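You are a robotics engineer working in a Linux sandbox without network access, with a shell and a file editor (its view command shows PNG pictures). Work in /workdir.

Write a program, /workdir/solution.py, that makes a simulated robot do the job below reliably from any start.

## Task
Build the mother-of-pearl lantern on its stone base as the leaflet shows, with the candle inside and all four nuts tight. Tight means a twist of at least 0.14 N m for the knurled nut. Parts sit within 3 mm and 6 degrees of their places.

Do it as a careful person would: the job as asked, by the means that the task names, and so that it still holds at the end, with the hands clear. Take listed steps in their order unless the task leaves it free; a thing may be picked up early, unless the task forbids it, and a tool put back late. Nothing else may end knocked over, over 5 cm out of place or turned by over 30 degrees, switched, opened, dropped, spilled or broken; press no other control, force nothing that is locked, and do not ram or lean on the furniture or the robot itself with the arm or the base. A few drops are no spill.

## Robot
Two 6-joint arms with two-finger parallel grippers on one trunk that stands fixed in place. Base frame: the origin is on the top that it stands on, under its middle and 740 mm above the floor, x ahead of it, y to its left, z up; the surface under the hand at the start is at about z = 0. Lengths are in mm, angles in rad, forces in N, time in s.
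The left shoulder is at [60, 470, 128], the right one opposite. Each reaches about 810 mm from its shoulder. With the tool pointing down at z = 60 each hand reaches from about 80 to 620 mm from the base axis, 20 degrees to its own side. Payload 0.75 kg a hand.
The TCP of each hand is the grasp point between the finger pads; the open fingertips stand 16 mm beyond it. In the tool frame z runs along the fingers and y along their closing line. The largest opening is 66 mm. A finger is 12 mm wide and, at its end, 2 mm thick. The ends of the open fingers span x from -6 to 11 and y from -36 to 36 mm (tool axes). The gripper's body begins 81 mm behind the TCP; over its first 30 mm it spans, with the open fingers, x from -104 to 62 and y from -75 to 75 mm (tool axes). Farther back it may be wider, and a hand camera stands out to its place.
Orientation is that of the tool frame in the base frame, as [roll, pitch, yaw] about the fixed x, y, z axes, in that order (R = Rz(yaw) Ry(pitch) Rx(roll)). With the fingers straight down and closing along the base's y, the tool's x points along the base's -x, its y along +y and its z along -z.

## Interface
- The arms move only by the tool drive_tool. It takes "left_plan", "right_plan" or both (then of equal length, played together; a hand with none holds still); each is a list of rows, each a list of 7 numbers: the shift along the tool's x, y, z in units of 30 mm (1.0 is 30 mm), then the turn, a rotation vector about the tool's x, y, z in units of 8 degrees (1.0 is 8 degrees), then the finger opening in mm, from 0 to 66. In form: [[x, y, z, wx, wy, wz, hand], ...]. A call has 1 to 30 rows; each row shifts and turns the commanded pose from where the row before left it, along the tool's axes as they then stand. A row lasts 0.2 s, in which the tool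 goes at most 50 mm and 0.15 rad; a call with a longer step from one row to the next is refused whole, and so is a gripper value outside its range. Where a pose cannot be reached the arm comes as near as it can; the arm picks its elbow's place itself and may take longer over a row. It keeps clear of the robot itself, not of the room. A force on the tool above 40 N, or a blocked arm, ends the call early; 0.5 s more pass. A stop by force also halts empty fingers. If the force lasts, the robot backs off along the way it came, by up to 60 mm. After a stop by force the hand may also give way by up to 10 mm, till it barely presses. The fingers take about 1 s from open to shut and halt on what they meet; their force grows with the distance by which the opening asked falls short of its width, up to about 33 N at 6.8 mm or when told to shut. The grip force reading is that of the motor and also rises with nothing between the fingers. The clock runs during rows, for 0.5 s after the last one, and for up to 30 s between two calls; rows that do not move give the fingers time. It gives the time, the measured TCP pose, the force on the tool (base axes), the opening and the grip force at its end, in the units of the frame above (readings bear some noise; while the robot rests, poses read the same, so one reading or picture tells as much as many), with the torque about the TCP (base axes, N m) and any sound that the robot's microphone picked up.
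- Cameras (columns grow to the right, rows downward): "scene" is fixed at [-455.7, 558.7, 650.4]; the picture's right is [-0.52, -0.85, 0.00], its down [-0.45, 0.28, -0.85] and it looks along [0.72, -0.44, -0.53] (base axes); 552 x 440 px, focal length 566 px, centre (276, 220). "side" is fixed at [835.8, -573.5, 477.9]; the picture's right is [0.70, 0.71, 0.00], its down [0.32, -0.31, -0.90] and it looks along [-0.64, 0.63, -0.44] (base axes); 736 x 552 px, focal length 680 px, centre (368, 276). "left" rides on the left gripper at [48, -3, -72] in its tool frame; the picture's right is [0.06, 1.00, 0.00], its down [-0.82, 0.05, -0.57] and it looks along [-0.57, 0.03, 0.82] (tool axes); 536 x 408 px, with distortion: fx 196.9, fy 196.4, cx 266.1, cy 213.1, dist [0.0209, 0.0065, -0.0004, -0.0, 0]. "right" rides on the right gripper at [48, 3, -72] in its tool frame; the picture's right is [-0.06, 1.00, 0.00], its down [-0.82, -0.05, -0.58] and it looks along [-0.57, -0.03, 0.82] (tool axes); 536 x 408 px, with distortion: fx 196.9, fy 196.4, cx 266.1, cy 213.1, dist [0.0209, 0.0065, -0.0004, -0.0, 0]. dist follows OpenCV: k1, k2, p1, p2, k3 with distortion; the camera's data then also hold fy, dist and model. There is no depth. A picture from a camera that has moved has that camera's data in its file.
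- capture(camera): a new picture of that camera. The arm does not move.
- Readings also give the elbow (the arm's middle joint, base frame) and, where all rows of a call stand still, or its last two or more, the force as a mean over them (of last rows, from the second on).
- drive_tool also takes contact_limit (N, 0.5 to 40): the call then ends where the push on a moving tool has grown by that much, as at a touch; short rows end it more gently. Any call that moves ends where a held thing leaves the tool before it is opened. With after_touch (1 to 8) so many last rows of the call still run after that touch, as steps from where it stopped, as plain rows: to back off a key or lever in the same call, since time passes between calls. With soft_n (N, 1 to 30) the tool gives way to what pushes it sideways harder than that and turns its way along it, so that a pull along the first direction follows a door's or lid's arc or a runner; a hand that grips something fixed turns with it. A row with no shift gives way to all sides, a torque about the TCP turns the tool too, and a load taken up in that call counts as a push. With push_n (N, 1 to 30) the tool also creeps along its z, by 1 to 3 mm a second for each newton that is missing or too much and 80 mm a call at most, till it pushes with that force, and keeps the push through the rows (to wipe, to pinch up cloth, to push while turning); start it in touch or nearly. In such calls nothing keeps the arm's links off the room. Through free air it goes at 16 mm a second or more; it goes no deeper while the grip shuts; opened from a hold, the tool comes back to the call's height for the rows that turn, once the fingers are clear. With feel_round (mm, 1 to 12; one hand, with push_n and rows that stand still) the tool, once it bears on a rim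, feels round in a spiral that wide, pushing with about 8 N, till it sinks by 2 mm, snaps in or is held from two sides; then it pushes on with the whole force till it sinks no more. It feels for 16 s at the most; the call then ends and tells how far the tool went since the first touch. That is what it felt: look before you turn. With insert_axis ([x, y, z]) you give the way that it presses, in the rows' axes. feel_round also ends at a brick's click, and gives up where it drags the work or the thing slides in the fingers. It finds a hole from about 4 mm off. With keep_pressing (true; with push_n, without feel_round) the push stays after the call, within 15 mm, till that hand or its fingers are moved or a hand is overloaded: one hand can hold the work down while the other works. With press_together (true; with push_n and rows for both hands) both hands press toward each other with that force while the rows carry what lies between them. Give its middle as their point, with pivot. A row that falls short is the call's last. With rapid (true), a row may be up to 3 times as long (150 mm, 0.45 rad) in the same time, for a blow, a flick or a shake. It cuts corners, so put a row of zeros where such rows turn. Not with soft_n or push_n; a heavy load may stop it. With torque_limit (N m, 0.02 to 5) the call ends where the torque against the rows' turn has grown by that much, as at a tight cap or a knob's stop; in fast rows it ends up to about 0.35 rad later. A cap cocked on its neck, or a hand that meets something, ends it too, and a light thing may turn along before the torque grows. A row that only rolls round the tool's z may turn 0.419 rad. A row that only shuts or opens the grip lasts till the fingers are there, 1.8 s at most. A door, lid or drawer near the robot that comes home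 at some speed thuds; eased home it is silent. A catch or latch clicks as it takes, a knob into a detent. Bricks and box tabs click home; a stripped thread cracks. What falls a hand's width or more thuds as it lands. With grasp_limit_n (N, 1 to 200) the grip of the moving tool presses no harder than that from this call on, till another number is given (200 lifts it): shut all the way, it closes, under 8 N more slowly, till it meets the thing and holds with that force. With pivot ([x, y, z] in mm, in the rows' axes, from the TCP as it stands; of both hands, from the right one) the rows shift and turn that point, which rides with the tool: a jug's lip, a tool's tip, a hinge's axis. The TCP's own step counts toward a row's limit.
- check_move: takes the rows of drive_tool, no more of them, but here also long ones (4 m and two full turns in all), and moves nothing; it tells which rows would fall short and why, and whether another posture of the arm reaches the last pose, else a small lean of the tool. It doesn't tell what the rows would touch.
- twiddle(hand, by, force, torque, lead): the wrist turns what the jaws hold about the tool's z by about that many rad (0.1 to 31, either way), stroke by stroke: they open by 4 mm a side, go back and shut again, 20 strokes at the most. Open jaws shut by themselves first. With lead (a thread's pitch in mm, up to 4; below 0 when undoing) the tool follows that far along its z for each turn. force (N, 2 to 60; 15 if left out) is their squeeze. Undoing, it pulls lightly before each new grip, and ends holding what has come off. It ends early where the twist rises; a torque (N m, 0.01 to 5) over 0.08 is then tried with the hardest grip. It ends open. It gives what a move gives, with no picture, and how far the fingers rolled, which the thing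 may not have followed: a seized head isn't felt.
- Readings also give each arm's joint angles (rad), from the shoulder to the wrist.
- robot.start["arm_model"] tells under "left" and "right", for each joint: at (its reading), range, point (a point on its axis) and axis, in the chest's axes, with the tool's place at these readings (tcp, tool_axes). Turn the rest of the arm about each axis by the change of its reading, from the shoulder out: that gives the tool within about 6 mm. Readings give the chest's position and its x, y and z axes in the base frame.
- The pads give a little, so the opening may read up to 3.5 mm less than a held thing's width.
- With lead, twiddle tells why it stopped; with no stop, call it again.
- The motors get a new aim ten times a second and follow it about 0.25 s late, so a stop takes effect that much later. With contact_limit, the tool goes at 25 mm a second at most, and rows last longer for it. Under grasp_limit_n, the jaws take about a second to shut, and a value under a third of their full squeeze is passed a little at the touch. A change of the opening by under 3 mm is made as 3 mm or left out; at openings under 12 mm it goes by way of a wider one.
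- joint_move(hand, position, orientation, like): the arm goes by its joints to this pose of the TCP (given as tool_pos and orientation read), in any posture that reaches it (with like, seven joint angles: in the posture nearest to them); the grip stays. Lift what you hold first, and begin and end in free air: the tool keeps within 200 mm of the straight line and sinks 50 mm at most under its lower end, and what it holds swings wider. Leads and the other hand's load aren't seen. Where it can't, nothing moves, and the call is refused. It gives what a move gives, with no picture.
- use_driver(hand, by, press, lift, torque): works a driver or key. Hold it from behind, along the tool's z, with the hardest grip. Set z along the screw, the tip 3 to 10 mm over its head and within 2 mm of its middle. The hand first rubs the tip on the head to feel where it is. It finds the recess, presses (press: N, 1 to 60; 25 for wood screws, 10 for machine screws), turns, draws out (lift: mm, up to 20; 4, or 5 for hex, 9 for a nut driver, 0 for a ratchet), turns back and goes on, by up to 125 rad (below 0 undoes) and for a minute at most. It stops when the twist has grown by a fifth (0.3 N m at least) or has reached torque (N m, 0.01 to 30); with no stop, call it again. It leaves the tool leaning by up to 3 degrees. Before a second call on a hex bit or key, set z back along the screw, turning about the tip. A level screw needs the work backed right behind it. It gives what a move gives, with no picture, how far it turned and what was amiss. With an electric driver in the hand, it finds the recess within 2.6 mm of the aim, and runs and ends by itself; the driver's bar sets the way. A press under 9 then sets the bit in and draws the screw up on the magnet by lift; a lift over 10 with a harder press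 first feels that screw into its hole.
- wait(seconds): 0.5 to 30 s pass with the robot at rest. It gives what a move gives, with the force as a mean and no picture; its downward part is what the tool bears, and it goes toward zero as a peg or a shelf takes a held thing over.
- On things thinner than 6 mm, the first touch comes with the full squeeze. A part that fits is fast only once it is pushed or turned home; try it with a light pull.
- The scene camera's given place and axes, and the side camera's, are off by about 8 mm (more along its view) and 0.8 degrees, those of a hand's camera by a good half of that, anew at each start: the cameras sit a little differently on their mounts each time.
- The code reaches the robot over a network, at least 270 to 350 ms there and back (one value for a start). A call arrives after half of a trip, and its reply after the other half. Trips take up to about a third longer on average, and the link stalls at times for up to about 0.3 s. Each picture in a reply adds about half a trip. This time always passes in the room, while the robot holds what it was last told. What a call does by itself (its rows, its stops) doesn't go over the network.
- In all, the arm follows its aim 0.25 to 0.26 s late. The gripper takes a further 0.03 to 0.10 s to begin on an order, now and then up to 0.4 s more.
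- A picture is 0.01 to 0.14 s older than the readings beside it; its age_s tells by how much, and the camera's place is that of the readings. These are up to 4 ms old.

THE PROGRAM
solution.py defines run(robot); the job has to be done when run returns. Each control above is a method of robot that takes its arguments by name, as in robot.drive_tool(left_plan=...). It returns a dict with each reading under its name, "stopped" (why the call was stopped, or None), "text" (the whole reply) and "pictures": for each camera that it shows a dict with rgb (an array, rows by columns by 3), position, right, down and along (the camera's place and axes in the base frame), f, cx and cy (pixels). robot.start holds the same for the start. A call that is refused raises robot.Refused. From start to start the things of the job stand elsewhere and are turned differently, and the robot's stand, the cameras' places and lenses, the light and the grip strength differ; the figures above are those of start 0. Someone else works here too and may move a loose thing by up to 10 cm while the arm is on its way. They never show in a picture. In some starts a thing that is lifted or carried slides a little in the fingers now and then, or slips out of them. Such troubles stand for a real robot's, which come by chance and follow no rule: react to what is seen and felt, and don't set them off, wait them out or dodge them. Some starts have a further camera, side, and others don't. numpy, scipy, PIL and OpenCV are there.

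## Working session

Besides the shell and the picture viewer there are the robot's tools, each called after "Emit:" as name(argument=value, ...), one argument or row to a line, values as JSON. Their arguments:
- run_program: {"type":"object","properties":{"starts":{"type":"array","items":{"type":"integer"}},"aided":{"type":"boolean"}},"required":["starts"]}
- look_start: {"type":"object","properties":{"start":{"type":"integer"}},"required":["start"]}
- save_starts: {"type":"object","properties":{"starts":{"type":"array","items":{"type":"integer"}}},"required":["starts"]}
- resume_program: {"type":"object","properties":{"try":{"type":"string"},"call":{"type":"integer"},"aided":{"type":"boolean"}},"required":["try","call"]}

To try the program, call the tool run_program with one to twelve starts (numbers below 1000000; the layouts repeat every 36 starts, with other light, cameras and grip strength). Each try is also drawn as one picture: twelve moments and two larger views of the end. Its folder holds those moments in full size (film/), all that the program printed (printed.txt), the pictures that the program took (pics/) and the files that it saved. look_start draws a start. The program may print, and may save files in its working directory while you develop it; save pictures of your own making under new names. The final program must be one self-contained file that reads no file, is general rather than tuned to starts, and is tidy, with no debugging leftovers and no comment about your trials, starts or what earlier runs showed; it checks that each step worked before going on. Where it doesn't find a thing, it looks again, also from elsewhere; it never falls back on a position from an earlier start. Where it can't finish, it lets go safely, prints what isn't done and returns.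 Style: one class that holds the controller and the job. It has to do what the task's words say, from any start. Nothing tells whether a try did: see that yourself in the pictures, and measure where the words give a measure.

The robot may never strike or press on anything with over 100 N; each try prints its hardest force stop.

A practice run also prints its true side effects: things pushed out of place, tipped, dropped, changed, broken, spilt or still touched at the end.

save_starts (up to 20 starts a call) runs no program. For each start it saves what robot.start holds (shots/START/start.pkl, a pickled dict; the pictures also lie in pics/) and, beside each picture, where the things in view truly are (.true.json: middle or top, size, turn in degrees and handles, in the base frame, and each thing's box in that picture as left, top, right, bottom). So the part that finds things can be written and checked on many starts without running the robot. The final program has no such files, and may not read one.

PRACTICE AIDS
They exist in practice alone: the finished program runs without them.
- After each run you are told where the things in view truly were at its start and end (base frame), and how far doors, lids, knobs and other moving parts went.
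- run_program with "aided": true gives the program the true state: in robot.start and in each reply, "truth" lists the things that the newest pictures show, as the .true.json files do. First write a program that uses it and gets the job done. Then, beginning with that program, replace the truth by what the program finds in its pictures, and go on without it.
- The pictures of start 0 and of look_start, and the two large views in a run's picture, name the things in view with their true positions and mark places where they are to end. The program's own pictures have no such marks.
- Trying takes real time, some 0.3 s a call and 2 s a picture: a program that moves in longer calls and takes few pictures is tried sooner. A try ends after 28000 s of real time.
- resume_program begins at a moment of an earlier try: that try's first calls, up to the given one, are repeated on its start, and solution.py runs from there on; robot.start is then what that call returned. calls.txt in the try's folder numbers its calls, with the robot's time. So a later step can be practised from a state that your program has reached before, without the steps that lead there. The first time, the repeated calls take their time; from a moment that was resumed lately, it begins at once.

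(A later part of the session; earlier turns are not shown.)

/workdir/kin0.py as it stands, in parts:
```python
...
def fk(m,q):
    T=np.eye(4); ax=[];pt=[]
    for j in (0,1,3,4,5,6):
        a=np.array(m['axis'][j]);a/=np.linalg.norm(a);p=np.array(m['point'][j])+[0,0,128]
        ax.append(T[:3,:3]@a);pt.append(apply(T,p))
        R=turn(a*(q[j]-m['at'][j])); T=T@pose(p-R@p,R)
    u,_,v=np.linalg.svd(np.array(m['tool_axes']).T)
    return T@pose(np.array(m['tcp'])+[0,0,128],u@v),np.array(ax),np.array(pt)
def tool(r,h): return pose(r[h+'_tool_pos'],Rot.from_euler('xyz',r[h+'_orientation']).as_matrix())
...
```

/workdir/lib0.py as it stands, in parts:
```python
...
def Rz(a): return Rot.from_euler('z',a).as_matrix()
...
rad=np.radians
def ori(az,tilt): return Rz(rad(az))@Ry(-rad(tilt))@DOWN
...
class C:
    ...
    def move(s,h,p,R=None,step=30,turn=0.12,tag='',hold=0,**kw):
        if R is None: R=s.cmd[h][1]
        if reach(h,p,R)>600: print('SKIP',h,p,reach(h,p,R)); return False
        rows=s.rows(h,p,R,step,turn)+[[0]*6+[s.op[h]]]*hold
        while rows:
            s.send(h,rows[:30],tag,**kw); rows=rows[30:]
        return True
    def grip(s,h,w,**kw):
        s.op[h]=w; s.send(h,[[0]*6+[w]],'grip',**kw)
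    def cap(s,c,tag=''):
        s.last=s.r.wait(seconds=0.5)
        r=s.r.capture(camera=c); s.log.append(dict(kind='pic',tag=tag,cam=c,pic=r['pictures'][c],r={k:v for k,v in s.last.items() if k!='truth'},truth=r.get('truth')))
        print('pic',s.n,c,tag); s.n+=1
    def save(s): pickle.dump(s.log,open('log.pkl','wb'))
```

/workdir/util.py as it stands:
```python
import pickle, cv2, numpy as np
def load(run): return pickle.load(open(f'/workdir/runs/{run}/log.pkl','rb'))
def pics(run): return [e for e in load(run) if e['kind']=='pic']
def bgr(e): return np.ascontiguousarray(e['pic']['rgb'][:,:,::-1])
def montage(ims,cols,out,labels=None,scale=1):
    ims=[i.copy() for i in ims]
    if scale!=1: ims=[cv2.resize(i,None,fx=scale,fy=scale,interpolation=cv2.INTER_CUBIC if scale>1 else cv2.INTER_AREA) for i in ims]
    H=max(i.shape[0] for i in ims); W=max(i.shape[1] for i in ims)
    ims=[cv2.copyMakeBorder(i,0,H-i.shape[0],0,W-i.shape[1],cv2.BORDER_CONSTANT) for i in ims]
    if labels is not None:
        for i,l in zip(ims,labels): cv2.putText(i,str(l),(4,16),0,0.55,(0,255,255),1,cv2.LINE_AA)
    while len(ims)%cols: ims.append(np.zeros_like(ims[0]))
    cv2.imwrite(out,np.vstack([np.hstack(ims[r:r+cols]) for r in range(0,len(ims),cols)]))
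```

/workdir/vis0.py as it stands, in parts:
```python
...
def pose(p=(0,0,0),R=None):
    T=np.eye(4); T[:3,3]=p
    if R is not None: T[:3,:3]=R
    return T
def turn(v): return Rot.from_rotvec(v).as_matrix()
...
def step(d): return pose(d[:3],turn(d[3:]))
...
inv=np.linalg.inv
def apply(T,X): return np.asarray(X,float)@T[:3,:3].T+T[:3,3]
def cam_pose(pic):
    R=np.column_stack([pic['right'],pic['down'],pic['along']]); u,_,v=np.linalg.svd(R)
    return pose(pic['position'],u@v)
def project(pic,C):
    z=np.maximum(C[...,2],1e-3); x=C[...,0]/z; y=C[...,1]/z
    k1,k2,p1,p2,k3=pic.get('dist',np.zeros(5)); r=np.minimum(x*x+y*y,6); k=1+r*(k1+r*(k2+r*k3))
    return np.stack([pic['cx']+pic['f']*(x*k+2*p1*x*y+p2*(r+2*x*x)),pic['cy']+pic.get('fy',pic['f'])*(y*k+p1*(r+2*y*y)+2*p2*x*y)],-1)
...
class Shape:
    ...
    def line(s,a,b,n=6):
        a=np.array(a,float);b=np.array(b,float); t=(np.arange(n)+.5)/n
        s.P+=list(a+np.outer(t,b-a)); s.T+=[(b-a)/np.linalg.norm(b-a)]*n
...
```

```bash
cd /workdir; python3 -c "import matplotlib; print(matplotlib.__version__)"; cat > kin1.py <<'EOF'
from kin0 import *
JI=[0,1,3,4,5,6]
def ik(m,T,q):
    q=np.array(q,float)
    for _ in range(8):
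        F,ax,pt=fk(m,q); J=np.vstack([np.cross(ax,F[:3,3]-pt).T,ax.T])
        e=np.r_[T[:3,3]-F[:3,3],Rot.from_matrix(T[:3,:3]@F[:3,:3].T).as_rotvec()]
        q[JI]+=np.linalg.solve(J,e)
    return q[JI]
if __name__=='__main__':
  M=pickle.load(open('shots/0/start.pkl','rb'))['arm_model']['left']
  prev=None
  for e in load('005_start0')[1:]:
    q=e['r']['left_joint angles']; qc=ik(M,pose(*e['cmd']),q); qm=ik(M,tool(e['r'],'left'),q)
    if prev is None: prev=qc
    F,ax,pt=fk(M,q); J=np.vstack([np.cross(ax,F[:3,3]-pt).T/1000,ax.T]); tau=J.T@np.r_[e['r']['left_ft_force'],e['r']['left_torque']]
    f=lambda v,n=0:' '.join('%5.*f'%(n,x) for x in v)
    print('%-5s'%e['tag'],f((qc-prev)*1000),'|',f((qm-qc)*1000),'|',f(tau,1)); prev=qc
EOF
python3 kin1.py
```

```text
go        0     0     0     0     0     0 |    -0   -11    -6    -9     8     9 |   0.2  -1.7  -0.5   0.0   0.7   0.0
wait      0    -0     0     0    -0     0 |    -0   -10    -7    -6     9     7 |  -0.2  -1.6  -0.4  -0.2   0.7   0.0
wait      0     0     0     0     0     0 |    -0   -10    -6    -7     8     7 |  -0.2  -1.7  -0.5  -0.1   0.7   0.1
wait      0     0     0     0     0    -0 |     0   -10    -6    -7     8     7 |   0.2  -1.0  -0.0  -0.0   0.7  -0.0
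wait      0     0    -0    -0     0     0 |     0    -9    -5    -7     8     8 |  -0.2  -0.9   0.1  -0.1   0.8   0.0
wait      0     0     0     0     0     0 |     1   -10    -3    -7     6     8 |   0.1  -1.4  -0.1  -0.0   0.8   0.0
wait      0     0     0     0     0     0 |     0   -10    -3    -6     6     7 |  -0.1  -1.0   0.3  -0.1   0.9   0.0
wait      0     0     0    -0    -0     0 |     0    -9    -2    -6     5     7 |  -0.2  -0.8   0.3  -0.2   0.8   0.0
wait      0     0     0     0     0     0 |     0    -8    -3    -6     5     7 |  -0.2  -0.7   0.3  -0.2   0.8  -0.0
step0    -2     2    -3     0     1    -2 |     2   -10     1    -6     3     7 |   0.4  -0.9   0.7   0.0   1.2   0.0
step0    -2     2    -3     0     1    -2 |     3   -11     1    -6     4     5 |   0.5  -0.6   1.8   0.0   2.0   0.0
step0    -2     2    -3     0     1    -2 |     5   -11     5    -9     3     8 |   0.5   1.8   5.0  -0.1   3.3   0.0
step0    -2     2    -3     0     1    -2 |     6   -10     4    -8     2     8 |   0.5   2.2   5.9  -0.1   3.7   0.0
step0    -2     2    -3     0     1    -2 |     4    -9     2    -8     3     6 |   0.9   2.1   5.2   0.0   3.2   0.0
step0    -2     2    -3     0     1    -2 |     5   -10     5    -8     1     6 |   0.5   1.8   5.5  -0.1   3.7   0.0
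step0     2    -2     3    -0    -1     2 |     3    -8     1    -7     3     4 |   0.2   0.3   1.7  -0.1   1.2   0.0
step0     2    -2     3    -0    -1     2 |     1    -6    -2    -7     4     2 |  -0.2  -0.6  -0.0  -0.2   0.3  -0.0
step0     2    -2     3    -0    -1     2 |    -0    -4    -4    -7     4     1 |  -0.4  -0.8  -1.3  -0.2  -0.6  -0.0
step0     2    -2     3    -0    -1     2 |    -2    -2    -7    -7     5    -0 |  -0.3  -1.3  -1.3  -0.1  -0.3  -0.0
step0     2    -2     3    -0    -1     2 |    -2     3   -13    -6     9    -0 |  -0.7  -1.8  -3.0  -0.2  -1.6  -0.0
step0     2    -2     3    -0    -1     2 |    -2     5   -12    -5     9    -0 |  -0.7  -1.2  -2.8  -0.2  -1.6   0.0
step0     2    -2     3    -0    -1     2 |    -2     6   -10    -5     9     1 |  -0.6  -1.3  -2.9  -0.1  -1.6   0.0
step0     2    -2     3    -0    -1     2 |    -2     8    -8    -5     7    -1 |  -0.5  -1.8  -4.1  -0.0  -2.3  -0.0
step1    -1    -3     5     0    -2    -1 |    -2    11   -11    -4     9     0 |  -0.9  -1.6  -4.4  -0.2  -2.7  -0.0
step1    -1    -3     5     0    -2    -1 |     1    14    -8    -5     8     3 |  -0.5  -1.6  -4.7  -0.1  -3.0  -0.0
step1    -1    -3     5     0    -2    -1 |     2    17    -8    -5     9     5 |  -0.7  -1.1  -5.0  -0.1  -3.5   0.0
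step1    -1    -3     5     0    -2    -1 |     3    21   -10    -6     8     6 |   0.0  -1.1  -4.9   0.2  -3.3   0.0
step1    -1    -3     5     0    -2    -1 |     4    23   -11    -6     8     7 |   0.5  -0.8  -5.0   0.3  -3.5   0.0
step1    -1    -3     5     0    -2    -1 |     4    26    -7    -5     7     6 |   0.5  -0.7  -5.0   0.4  -3.6   0.0
step1     1     3    -5    -0     2     1 |     4    21    -1    -6     4     6 |  -0.2   1.8  -0.3  -0.1  -1.2   0.0
step1     1     3    -5    -0     2     1 |     2    17     5    -5     1     4 |  -0.2   1.5  -0.3  -0.1  -0.9   0.0
step1     1     3    -5    -0     2     1 |     0    14     5    -5     2     2 |   0.1   3.4   3.7  -0.2   1.1   0.0
step1     1     3    -5    -0     2     1 |    -1    11     8    -4     1     1 |  -0.1   2.4   3.1  -0.2   1.3  -0.0
step1     1     3    -5    -0     2     1 |    -1     7     9    -4    -2    -1 |  -0.1   2.3   3.8  -0.2   1.8  -0.0
step1     1     3    -5    -0     2     1 |    -2     4     6    -5     1    -1 |  -0.0   2.6   4.6  -0.2   2.3  -0.1
step1     1     3    -5    -0     2     1 |    -2     0     5    -3     1     1 |   0.1   2.6   4.8  -0.2   2.6  -0.0
step1     1     3    -5    -0     2     1 |    -1    -2     7    -3     1     3 |  -0.1   2.1   4.7  -0.2   2.7  -0.0
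step2    -0     0    -4    -0     3     0 |     0    -2     4    -5     1     3 |  -0.3   2.7   5.2  -0.4   2.9  -0.0
step2    -0     0    -4    -0     3     0 |     0    -2     7    -5     2     3 |   0.4   2.6   4.9  -0.1   2.6  -0.0
step2    -0     0    -4    -0     3     0 |     0    -3     7    -4    -1     3 |   0.3   1.8   4.6  -0.1   2.8  -0.0
step2    -0     0    -4    -0     3     0 |     0    -2     4    -4     1     3 |   0.3   2.2   4.9  -0.1   2.9  -0.0
step2    -0     0    -4    -0     3     0 |     0    -3     3    -4     2     3 |   0.4   2.4   5.1  -0.0   2.9   0.0
step2    -0     0    -4    -0     3     0 |     0    -2     1    -3     3     1 |  -0.1   2.4   5.2  -0.2   3.0   0.0
step2     0    -0     4     0    -3    -0 |     1    -4    -0    -4     4     2 |   0.2   1.8   4.1  -0.1   2.5  -0.0
step2     0    -0     4     0    -3    -0 |     1    -3    -5    -4     8     2 |   0.2  -1.0   0.1   0.1   0.8  -0.0
step2     0    -0     4     0    -3    -0 |     1    -3    -6    -5     5     2 |  -0.7  -1.7  -1.9  -0.1  -0.6  -0.0
step2     0    -0     4     0    -3    -0 |     1    -2    -9    -4     7     2 |  -0.5  -2.3  -2.5  -0.1  -0.7  -0.0
step2     0    -0     4     0    -3    -0 |     1    -2   -13    -5    11     3 |  -0.1  -1.8  -1.9   0.1  -0.5   0.0
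step2     0    -0     4     0    -3    -0 |     1    -2   -10    -5     9     5 |  -0.2  -2.2  -3.1   0.1  -1.3   0.0
step2     0    -0     4     0    -3    -0 |     0    -1    -9    -3     8     4 |   0.1  -2.4  -3.2   0.2  -1.3   0.0
step2     0    -0     4     0    -3    -0 |    -0    -1   -11    -3     9     3 |   0.1  -1.8  -2.7   0.2  -1.2   0.0
go       -6     3   -78     0    75     1 |     5    -2    11    -4    -2     2 |   0.5   2.4   4.6   0.0   2.7   0.0
fix      -3     8   -21     0    13    -2 |     6   -12    10    -5    -2     6 |   0.6   2.2   5.6  -0.0   3.6   0.0
fix      -0     1    17     0   -17    -2 |     4   -11   -10    -7    10     7 |   0.2  -2.9  -2.4   0.1  -0.4   0.0
fix       2    -7    29    -0   -22    -0 |     2    -3   -12    -5     9     7 |   0.0  -2.3  -2.7   0.1  -1.0   0.0
fix       2    -4    -3    -0     7     3 |    -1    -0    -5    -4    -2     3 |  -0.2  -0.9  -1.5  -0.0  -1.1  -0.0
fix       2    -3    -7    -0    10     3 |    -1     3     3    -3    -0    -1 |  -0.0   0.8   1.7  -0.1   0.8  -0.1
fix       0     7   -25    -0    18     2 |    -0    -4    11    -4    -3     0 |   0.1   2.7   5.0  -0.2   2.8  -0.0
go       -3    -8   121     1  -112   -13 |     2     3    -9    -5     9     4 |   0.3  -1.4  -3.4   0.2  -1.9   0.0
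fix       0    -0     4    -0    -3     0 |     1     5    -9    -5     8     3 |   0.0  -2.2  -3.7   0.1  -1.8  -0.0
fix       0    -1     0    -0     1     0 |     1     5    -5    -5     7     5 |   0.1  -2.2  -3.8   0.1  -1.9   0.0
fix       0     2    -8    -0     6     1 |     1     2     4    -5     0     4 |  -0.3   0.2   0.5  -0.2   0.2  -0.0
fix       0     3    -9    -0     6     1 |    -0    -0     7    -4     0     2 |  -0.1   2.5   4.6  -0.3   2.4  -0.0
fix       0     2    -3    -0     1     0 |    -0    -3    11    -5    -3     2 |  -0.0   2.4   4.5  -0.3   2.4  -0.1
fix       0     1     0    -0    -1     0 |    -0    -3     8    -5    -0     2 |   0.0   1.8   4.2  -0.2   2.4  -0.0
go      -22   170  -269     2   101   -13 |     3   -15    13    -7    -1     6 |   0.6   2.3   5.8  -0.1   4.3   0.0
fix      -0    13   -10     0    -3    -1 |     3   -10     2    -7     4     6 |   0.2   2.9   6.2  -0.3   4.3   0.0
fix      -0    -6    13     0    -7    -1 |     3    -2   -13    -7    11     6 |   0.3  -2.2  -2.6   0.1  -1.2  -0.0
fix       0    -8    15     0    -7    -1 |     2     5    -8    -5     7     5 |   0.3  -2.4  -3.6   0.2  -2.0   0.1
fix       0     1   -18    -0    17     2 |     2     4    10    -6    -3     4 |   0.2   2.4   3.5  -0.2   1.9  -0.0
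fix       0     8   -31    -0    23     2 |     2    -2     8    -6     0     2 |   0.5   2.7   5.1  -0.1   3.5  -0.0
fix       0     1    11    -0   -12    -1 |     1    -2    -6    -6    13     2 |   0.5   0.3   2.2   0.0   2.2  -0.0
go       -3  -247   299     1   -52    -8 |     3    28   -13    -6     7     6 |  -0.1  -0.9  -5.1   0.1  -3.7   0.0
fix      -1    -9   -18    -0    27     2 |     4    27     7    -7    -1     5 |   0.4   3.6   2.4  -0.1  -0.1  -0.0
fix      -0     9   -32    -0    23     2 |     2    17     7    -5    -0     3 |   0.5   3.3   3.0  -0.0   0.7  -0.0
fix       1     1    14    -0   -15    -0 |     1    15    -5    -5     5     2 |  -0.4  -0.8  -4.3  -0.1  -3.0   0.0
fix       1    -5    24    -0   -18    -1 |    -1    20    -9    -4     8     2 |  -0.4  -1.2  -5.1   0.0  -3.5   0.0
fix       2    -2    -1    -0     3     2 |    -2    21    -6    -4     4    -0 |  -0.3  -1.2  -5.3   0.0  -3.7  -0.0
fix       2    -1    -3    -0     3     2 |    -3    21    -3    -4     0    -1 |  -0.8  -0.5  -4.5  -0.2  -3.5  -0.0
up       19   106  -273    -2   164    34 |    -1   -18    20    -2    -9    -3 |  -0.1   2.7   5.7  -0.2   3.8  -0.1
down      0    -6    27    -0   -21    -2 |    -0   -11     2    -1     0     1 |  -0.2  -2.5  -3.0   0.1  -1.2  -0.0
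down      0    -5    26    -0   -20    -2 |     0    -5    -0    -2     1     2 |  -0.6  -2.4  -3.1  -0.0  -1.4  -0.0
down      0    -5    24    -0   -20    -2 |    -1    -1    -0     0     1     2 |  -0.2  -2.1  -3.8   0.1  -2.2   0.0
down      0    -4    24    -0   -19    -2 |     0     3    -4    -1     2     3 |  -0.2  -2.3  -3.7   0.2  -2.0   0.0
down      0    -4    23    -0   -19    -2 |     0     8    -6    -1     5     5 |  -0.4  -1.4  -4.0   0.1  -2.7   0.0
down      0    -3    22     0   -19    -2 |     1    11    -5    -2     3     4 |   0.3  -1.5  -4.4   0.4  -3.0   0.0
down      0    -3    21     0   -18    -2 |     1    13    -6    -1     4     5 |  -0.1  -1.7  -4.7   0.2  -3.1   0.0
down      0    -2    20     0   -18    -2 |     1    13     2    -2    -1     5 |  -0.7  -1.0  -4.6  -0.0  -3.4   0.0
down      0    -2    20     0   -18    -2 |     0    16    -4    -2     2     5 |  -1.1  -1.7  -4.9  -0.1  -3.2   0.1
down      0    -2    19     0   -17    -2 |     0    17   -11    -1     5     5 |  -0.1  -1.8  -4.6   0.2  -2.9   0.0
down      0    -1    18     0   -17    -2 |     1    19   -12    -3     6     6 |  -0.7  -1.6  -4.7  -0.0  -3.0   0.1
down      0    -1    18     0   -17    -2 |     1    18   -11    -2     5     5 |  -0.7  -1.3  -4.6  -0.1  -3.0   0.0
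up       -0    38  -261    -0   223    20 |     2   -12    11    -4    -6    -2 |   0.4   2.4   5.2  -0.1   3.5  -0.0
dn        0   -38   261     0  -223   -20 |     1    24    -7    -2     5     4 |  -0.4  -0.8  -4.9   0.1  -3.6   0.0
wait      0    -0     0    -0     0     0 |     1    23    -6    -2     5     5 |  -0.3  -0.3  -3.7   0.0  -2.8   0.0
wait      0    -0     0    -0    -0     0 |     0    17    -2    -2     2     3 |  -0.2   0.1  -1.9   0.0  -1.7   0.0Traceback (most recent call last):
  File "<string>", line 1, in <module>
    import matplotlib; print(matplotlib.__version__)
    ^^^^^^^^^^^^^^^^^
ModuleNotFoundError: No module named 'matplotlib'
```

```bash
cd /workdir
python3 - <<'EOF'
from vis0 import *
from util import *
xs=np.arange(100,560,2.);ys=np.arange(-330,330,2.)
X,Y=np.meshgrid(xs,ys,indexing='ij')
out={};ims=[]
for s in range(36):
    d=pickle.load(open(f'shots/{s}/start.pkl','rb')); acc=0;wt=0;best=None
    for c,p in d['pictures'].items():
        C=apply(inv(cam_pose(p)),np.c_[X.ravel(),Y.ravel(),np.full(X.size,35)]); uv=project(p,C).astype(np.float32).reshape(*X.shape,2)
        o=cv2.remap(p['rgb'],uv[...,0],uv[...,1],cv2.INTER_LINEAR); h=cv2.cvtColor(o,cv2.COLOR_RGB2HSV)
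        m=((h[...,0]>7)&(h[...,0]<17)&(h[...,1]>100)&(h[...,2]>110)).astype(np.float32)
        for a in range(-44,45,2):
            g=(np.indices((91,91)).T-45).reshape(-1,2)[:,::-1]*2.@turn([0,0,np.radians(a)])[:2,:2]; n=abs(g).max(1).reshape(91,91).T
            k=np.where(n<62,1,np.where(n<76,-1,0)).astype(np.float32)/3844
            r=cv2.filter2D(m,-1,k); r[:,:60]=0;r[:,-60:]=0; i=np.unravel_index(r.argmax(),r.shape); sc=r[i]*(1 if c in('scene','side') else .8)
            if best is None or sc>best[0]: best=(sc,xs[i[0]],ys[i[1]],a,c,o)
    out[s]=best[1:4]; print(s,'%.2f'%best[0],*best[1:5],'dL %.0f dR %.0f'%(np.hypot(best[1]-60,best[2]-470),np.hypot(best[1]-60,best[2]+470)))
pickle.dump(out,open('tmp/bases.pkl','wb'))
EOF
```

```text
0 0.81 320.0 -4.0 -2 scene dL 541 dR 534
1 0.94 342.0 -112.0 2 scene dL 647 dR 456
2 0.88 268.0 -46.0 -2 scene dL 556 dR 472
3 0.88 338.0 -124.0 -2 scene dL 656 dR 444
4 0.83 314.0 -110.0 2 scene dL 633 dR 441
5 0.82 336.0 18.0 -2 scene dL 530 dR 561
6 0.93 276.0 -54.0 2 side dL 567 dR 469
7 0.76 328.0 -88.0 -2 side dL 619 dR 467
8 0.88 324.0 4.0 2 scene dL 536 dR 543
9 0.91 324.0 -40.0 2 scene dL 574 dR 505
10 0.90 336.0 -10.0 2 side dL 554 dR 536
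11 0.84 284.0 -68.0 2 scene dL 583 dR 460
12 0.91 342.0 98.0 2 scene dL 467 dR 634
13 0.89 338.0 2.0 2 scene dL 544 dR 548
14 0.70 330.0 -100.0 2 left dL 631 dR 458
15 0.87 320.0 -10.0 -2 scene dL 546 dR 528
16 0.90 354.0 0.0 2 scene dL 554 dR 554
17 0.90 318.0 -4.0 2 scene dL 540 dR 533
18 0.92 336.0 100.0 -2 scene dL 462 dR 633
19 0.91 336.0 -130.0 -2 scene dL 660 dR 438
20 0.89 368.0 -26.0 -2 scene dL 584 dR 540
21 0.80 332.0 -10.0 2 scene dL 552 dR 534
22 0.90 350.0 -40.0 2 scene dL 587 dR 519
23 0.89 324.0 18.0 -2 scene dL 523 dR 555
24 0.83 334.0 12.0 2 scene dL 534 dR 554
25 0.87 338.0 -96.0 -2 scene dL 631 dR 466
26 0.81 320.0 -88.0 2 scene dL 616 dR 462
27 0.86 316.0 -2.0 -2 scene dL 537 dR 533
28 0.78 290.0 -96.0 -2 scene dL 611 dR 439
29 0.85 306.0 6.0 2 scene dL 525 dR 536
30 0.84 332.0 -102.0 -2 scene dL 633 dR 458
31 0.54 308.0 -54.0 4 right dL 580 dR 484
32 0.86 338.0 16.0 -2 scene dL 532 dR 560
33 0.92 340.0 -102.0 2 side dL 637 dR 462
34 0.91 316.0 -96.0 -2 scene dL 621 dR 453
35 0.86 314.0 -42.0 -2 scene dL 572 dR 498
```

```bash
cd /workdir; cat > exp.py <<'EOF'
def run(robot):
    c=C(robot)
    c.move('right',[250,-380,300],ori(30,0))
    c.move('left',[200,100,250],ori(-75,20))
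    c.move('left',[170,-130,170],ori(-80,70))
    c.move('left',[170,-170,150],ori(-80,85))
    R0=ori(-80,85)
    c.move('right',[170,-300,310],ori(80,0))
    for w,y,z in ((66,-120,300),(4,-120,300),(4,-165,300)):
        c.move('right',[165,y,z],ori(90,0))
        c.grip('left',w)
        for a in (-120,-90,-60,-30,0,30,60,90,120,150,165):
            c.move('left',[170,-170,150],R0@Rz(rad(a)),turn=0.14); c.cap('right','w%d a%d'%(w,a))
        c.move('left',[170,-170,150],R0,turn=0.14)
    c.save()
EOF
cat lib0.py exp.py > solution.py
```

```text
(no output)
```

Emit:
run_program(
  starts=[0],
)

```text
start 0: the program ran to its end; ended at 153 s after 113 calls; force stops 0; side effects: none; picture: runs/006_start0/film.png
truly, at the start (base frame, mm): candle cup middle [158.0, 177.0, 10.0], turned -43.0 degrees; pillar candle middle [370.0, 475.0, 20.0], turned -20.0 degrees; corner post middle [293.0, 359.0, 64.0], turned -91.0 degrees; corner post middle [292.0, 305.0, 64.0], turned -91.0 degrees; corner post middle [290.0, 251.0, 64.0], turned -91.0 degrees; corner post middle [289.0, 197.0, 64.0], turned -91.0 degrees; carved panel middle [380.0, 304.0, 25.0], turned 0.0 degrees; carved panel middle [380.0, 258.0, 25.0], turned 0.0 degrees; carved panel middle [380.0, 212.0, 25.0], turned 0.0 degrees; carved panel middle [380.0, 166.0, 25.0], turned 0.0 degrees; shell pane middle [379.0, -128.0, 34.0], turned -4.0 degrees; shell pane middle [376.0, -174.0, 34.0], turned -4.0 degrees; shell pane middle [373.0, -220.0, 34.0], turned -4.0 degrees; shell pane middle [370.0, -266.0, 34.0], turned -4.0 degrees; top frame middle [232.0, -315.0, 19.0], turned -79.0 degrees; copper cowl middle [118.0, 323.0, 26.0], turned 162.0 degrees
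truly, at the end (base frame, mm): candle cup middle [158.0, 177.0, 10.0], turned -43.0 degrees; pillar candle middle [370.0, 475.0, 20.0], turned -20.0 degrees; corner post middle [293.0, 359.0, 64.0], turned -91.0 degrees; corner post middle [292.0, 305.0, 64.0], turned -91.0 degrees; corner post middle [290.0, 251.0, 64.0], turned -91.0 degrees; corner post middle [289.0, 197.0, 64.0], turned -91.0 degrees; carved panel middle [380.0, 304.0, 25.0], turned 0.0 degrees; carved panel middle [380.0, 258.0, 25.0], turned 0.0 degrees; carved panel middle [380.0, 212.0, 25.0], turned 0.0 degrees; carved panel middle [380.0, 166.0, 25.0], turned 0.0 degrees; shell pane middle [379.0, -128.0, 34.0], turned -4.0 degrees; shell pane middle [376.0, -174.0, 34.0], turned -4.0 degrees; shell pane middle [373.0, -220.0, 34.0], turned -4.0 degrees; shell pane middle [370.0, -266.0, 34.0], turned -4.0 degrees; top frame middle [232.0, -315.0, 19.0], turned -79.0 degrees; copper cowl middle [118.0, 323.0, 26.0], turned 162.0 degrees
t [ 170. -170.  150.] err [ 3.7 70.9 30.4] [21.31  4.23  1.39] None t 83.5 [0.7, -1.8, 2.2] 4.9 
pic 16 right w4 a30
 left [ 170. -170.  150.] err [ 3.4 70.7 30.7] [21.33  3.88  1.27] None t 86.8 [-0.3, -2.8, 2.5] 4.9 
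pic 17 right w4 a60
 left [ 170. -170.  150.] err [ 3.9 71.3 29.8] [21.47  3.94  1.41] None t 90.2 [1.3, 4.7, -0.6] 4.9 
pic 18 right w4 a90
 left [ 170. -170.  150.] err [ 3.4 70.8 30.3] [21.18  4.15  1.33] None t 93.6 [-1.3, 1.0, 0.8] 4.9 
pic 19 right w4 a120
 left [ 170. -170.  150.] err [ 3.1 70.7 30.1] [21.16  3.94  1.27] None t 97.0 [-1.5, -3.3, -0.6] 4.9 
pic 20 right w4 a150
 left [ 170. -170.  150.] err [ 3.1 70.9 29.7] [21.25  4.2   1.33] None t 100.0 [0.1, -1.5, -1.0] 4.9 
pic 21 right w4 a165
 left [ 170. -170.  150.] err [ 3.6 71.7 28.8] [21.78  2.95  0.93] None t 106.8 [-1.7, 4.5, -2.3] 4.9 
 right [ 165. -165.  300.] err [-0.4  3.7 -3.5] [-0.69 -0.43 -0.01] None t 108.0 [3.5, 14.7, 10.1] 66.1 
grip left [ 170. -170.  150.] err [ 3.6 71.5 29. ] [21.73  3.29  1.06] None t 109.0 [-1.4, 2.3, 0.7] 4.9 
 left [ 170. -170.  150.] err [ 2.6 70.8 29.6] [21.48  3.25  0.72] None t 112.8 [0.0, -0.4, 0.3] 4.9 
pic 22 right w4 a-120
 left [ 170. -170.  150.] err [ 3.  71.  29.4] [21.25  4.5   1.09] None t 116.2 [0.0, 0.3, 0.5] 4.9 
pic 23 right w4 a-90
 left [ 170. -170.  150.] err [ 3.  71.1 29.2] [21.41  4.32  1.08] None t 119.6 [-0.8, 0.7, -0.7] 4.9 
pic 24 right w4 a-60
 left [ 170. -170.  150.] err [ 3.6 71.3 29.2] [21.4   4.41  1.28] None t 123.0 [-2.3, 3.9, -0.3] 4.9 
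pic 25 right w4 a-30
 left [ 170. -170.  150.] err [ 3.9 71.1 29.6] [21.33  4.25  1.32] None t 126.4 [-0.5, 0.7, 0.8] 4.9 
pic 26 right w4 a0
 left [ 170. -170.  150.] err [ 3.9 71.1 29.5] [21.57  3.98  1.32] None t 129.9 [0.3, 2.0, -0.9] 4.9 
pic 27 right w4 a30
 left [ 170. -170.  150.] err [ 3.8 70.5 30.3] [21.28  4.    1.37] None t 133.3 [0.4, 1.9, -0.1] 4.9 
pic 28 right w4 a60
 left [ 170. -170.  150.] err [ 3.2 70.4 30.6] [21.09  4.08  1.25] None t 136.7 [0.3, -1.6, -0.2] 4.9 
pic 29 right w4 a90
 left [ 170. -170.  150.] err [ 3.6 71.  29.7] [21.29  4.28  1.42] None t 140.0 [-1.6, -3.9, 0.9] 4.9 
pic 30 right w4 a120
 left [ 170. -170.  150.] err [ 3.5 71.2 29.4] [21.24  4.12  1.42] None t 143.4 [0.0, -1.4, -0.9] 4.9 
pic 31 right w4 a150
 left [ 170. -170.  150.] err [ 3.3 71.2 29.2] [21.33  4.28  1.32] None t 146.4 [0.0, -1.7, -0.3] 4.9 
pic 32 right w4 a165
 left [ 170. -170.  150.] err [ 3.8 71.8 28.2] [21.76  3.09  0.94] None t 153.2 [0.0, 0.6, -1.2] 4.9
```

```bash
cd /workdir; python3 - <<'EOF'
from util import *
P=pics('006_start0')
idx=[1,4,7,10,12,15,18,21,23,26,29,32]
montage([bgr(P[i])[:260,60:480] for i in idx],4,'tmp/a.jpg',[f"{i} {P[i]['tag']}" for i in idx],1.1)
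EOF
```

```text
(no output)
```

View /workdir/tmp/a.jpg

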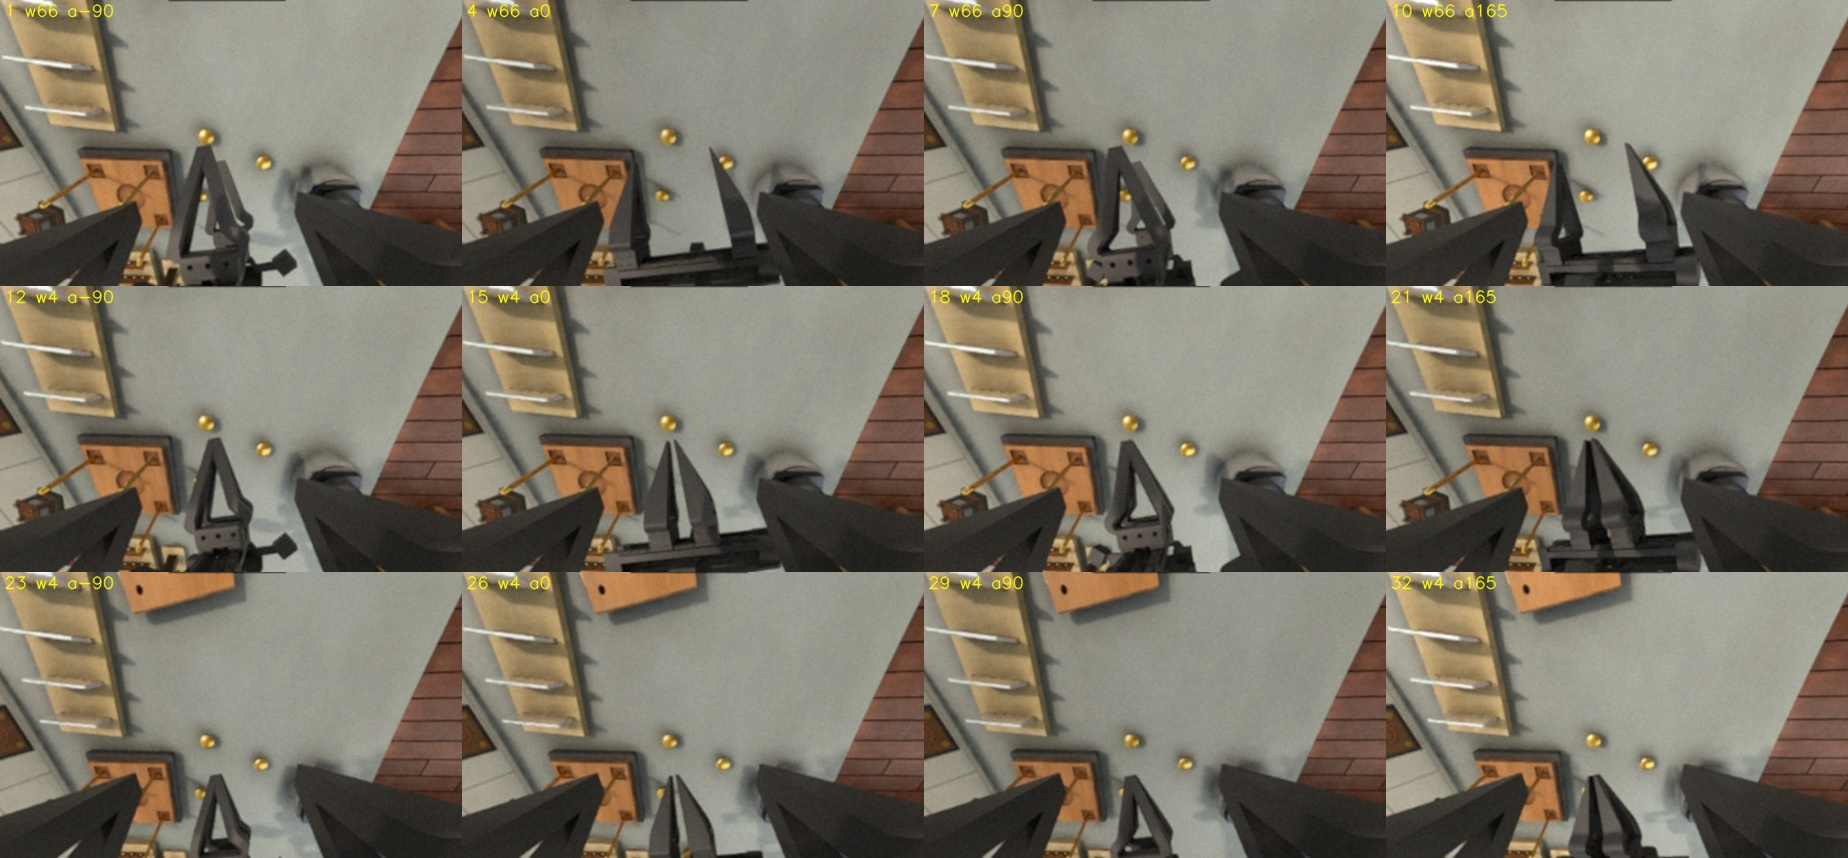

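```bash
cd /workdir; head -8 runs/006_start0/printed.txt | cut -c1-400; python3 - <<'EOF'
from util import *
P=pics('006_start0')
montage([bgr(P[i])[125:330,170:400] for i in (12,15,18,1,4,7)],3,'tmp/a.jpg',None,2.6)
EOF
```

```text
 right [ 250. -380.  300.] err [ 1.6  1.6 -0.7] [ 0.38 -0.24 -0.11] None t 2.7 [8.6, 6.0, 8.0] 66.1 
 left [200. 100. 250.] err [ 1.9 -0.9 -4.7] [1.06 0.03 0.45] None t 5.9 [4.7, -12.6, 6.0] 66.1 
 left [ 170. -130.  170.] err [ 4.9 35.4 12.5] [7.15 0.91 1.03] None t 8.5 [-3.7, 12.5, 0.1] 66.1 ["left hand out of reach, approached as far as the arm can: row 8 (row 8: the arm can't take that pose from this posture; short by 6.0 mm and 0.017 rad)"]
 left [ 170. -170.  150.] err [ 4.5 73.7 32.6] [21.77  3.73  1.19] None t 9.5 [-3.8, 13.7, 0.9] 66.1 ["left hand out of reach, approached as far as the arm can: row 1 (row 1: the arm can't take that pose from this posture; short by 14.0 mm and 0.087 rad)"]
 right [ 170. -300.  310.] err [-1.7 -3.2 -2.5] [ 0.43 -0.52 -0.61] None t 11.9 [-3.1, -5.2, -10.3] 66.1 
 right [ 165. -120.  300.] err [-1.7 -4.   1.7] [ 0.4  -0.61 -0.13] None t 14.2 [-2.6, -14.7, -12.0] 66.1 
grip left [ 170. -170.  150.] err [ 4.3 72.5 33.5] [21.6   3.73  1.08] None t 15.2 [-2.0, 8.7, 1.5] 66.1 
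 left [ 170. -170.  150.] err [ 2.4 71.1 35.4] [20.82  3.17  0.56] None t 19.0 [0.8, 2.1, 1.7] 66.1 
```

View /workdir/tmp/a.jpg

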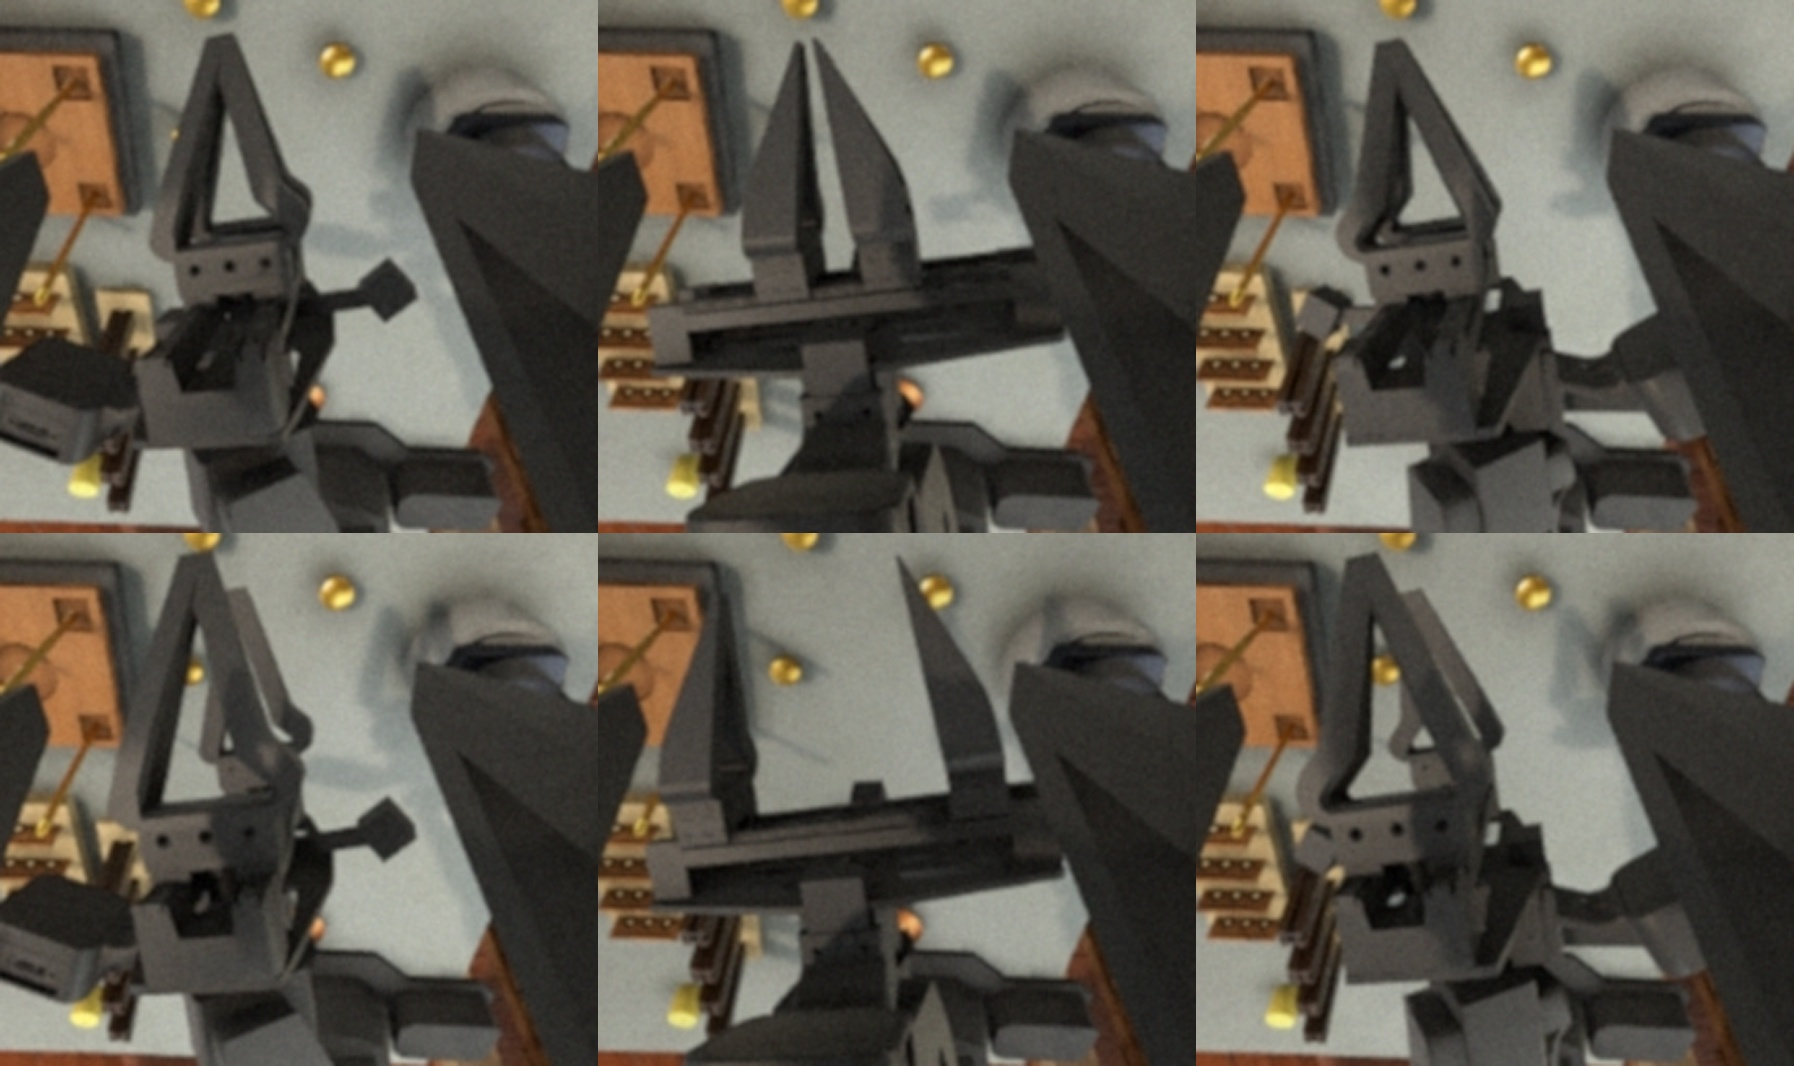

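```bash
cd /workdir; cat > carve.py <<'EOF'
from kin0 import *
M=pickle.load(open('shots/0/start.pkl','rb'))['arm_model']
r_=np.radians
X={'left':np.r_[-3.3,-1.5,3,r_([0.37,.19,.15]),r_([0.27,-0.11,0.23,1.09,0.26,0.87]),r_([0.14,-1.44,-0.67,-0.41,0.07]),0.9,4.2,0.6,r_([-0.13,0.11,-0.07])],
'right':np.r_[4.2,-1,3.8,r_([.21,.35,.08]),r_([0.19,-0.4,0.42,-1.59,-0.89,-3.62]),r_([0.29,-0.39,3.98,-4.52,0]),-8.4,3.6,-2.3,r_([0.02,0.04,-0.16])]}
def corr(r,h):
    x=X[h]; Tr=tool(r,h); _,ax,pt=fk(M[h],r[h+'_joint angles'])
    m=[(pt[2],1.0),((pt[2]+pt[4])/2,0.6),(pt[4],0.3),(Tr[:3,3]-110*Tr[:3,2],0.7)]
    tau=[sum(w*np.cross(c-pt[j],[0,0,-1])@ax[j] for c,w in m[k:])/1000 for j,k in((1,0),(2,1),(3,2),(4,3),(5,3))]
    dq=x[6:12]+np.r_[0,x[12:17]*tau]; T=np.eye(4)
    for j in range(6): R=turn(ax[j]*dq[j]); T=T@pose(pt[j]-R@pt[j],R)
    return step(x[17:23])@T
P=pics('006_start0')
ims=[]
for i in (12,15,18,1,4,7):
    e=P[i]; Tc=corr(e['r'],'right')@cam_pose(e['pic'])@step(X['right'][:6]); Tl=corr(e['r'],'left')@tool(e['r'],'left')
    eye=apply(inv(Tl),Tc[:3,3]); side=abs(eye[1])>abs(eye[0]); print(i,eye.round())
    a=np.arange(-110,90,.33);z=np.arange(30,-130,-.33); A,Z=np.meshgrid(a,z)
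    w=e['r']['left_opening']
    pts=np.stack([A,A*0+np.sign(eye[1])*(w/2+5),Z],-1) if side else np.stack([A*0+np.sign(eye[0])*15,A+10,Z],-1)
    uv=project(e['pic'],apply(inv(Tc)@Tl,pts)).astype(np.float32)
    im=cv2.remap(bgr(e),uv[...,0],uv[...,1],cv2.INTER_CUBIC); im=(255*(im/255.)**.6).astype(np.uint8)
    for k in range(-100,100,20):
        u=int((k-(0 if side else 10)+110)/.33); cv2.line(im,(u,0),(u,999),(0,255,0) if k else (0,0,255),1); cv2.putText(im,str(k),(u,12),0,.4,(255,0,0),1)
        v=int((30-k)/.33); cv2.line(im,(0,v),(999,v),(0,255,0) if k else (0,0,255),1); cv2.putText(im,str(k),(0,v),0,.4,(255,0,0),1)
    ims.append(im)
montage(ims,3,'tmp/a.jpg')
EOF
python3 carve.py
```

```text
12 [  37. -191.  -25.]
15 [-191.  -39.  -26.]
18 [-39. 191. -27.]
1 [  38. -189.  -21.]
4 [-190.  -40.  -24.]
7 [-39. 190. -23.]
```

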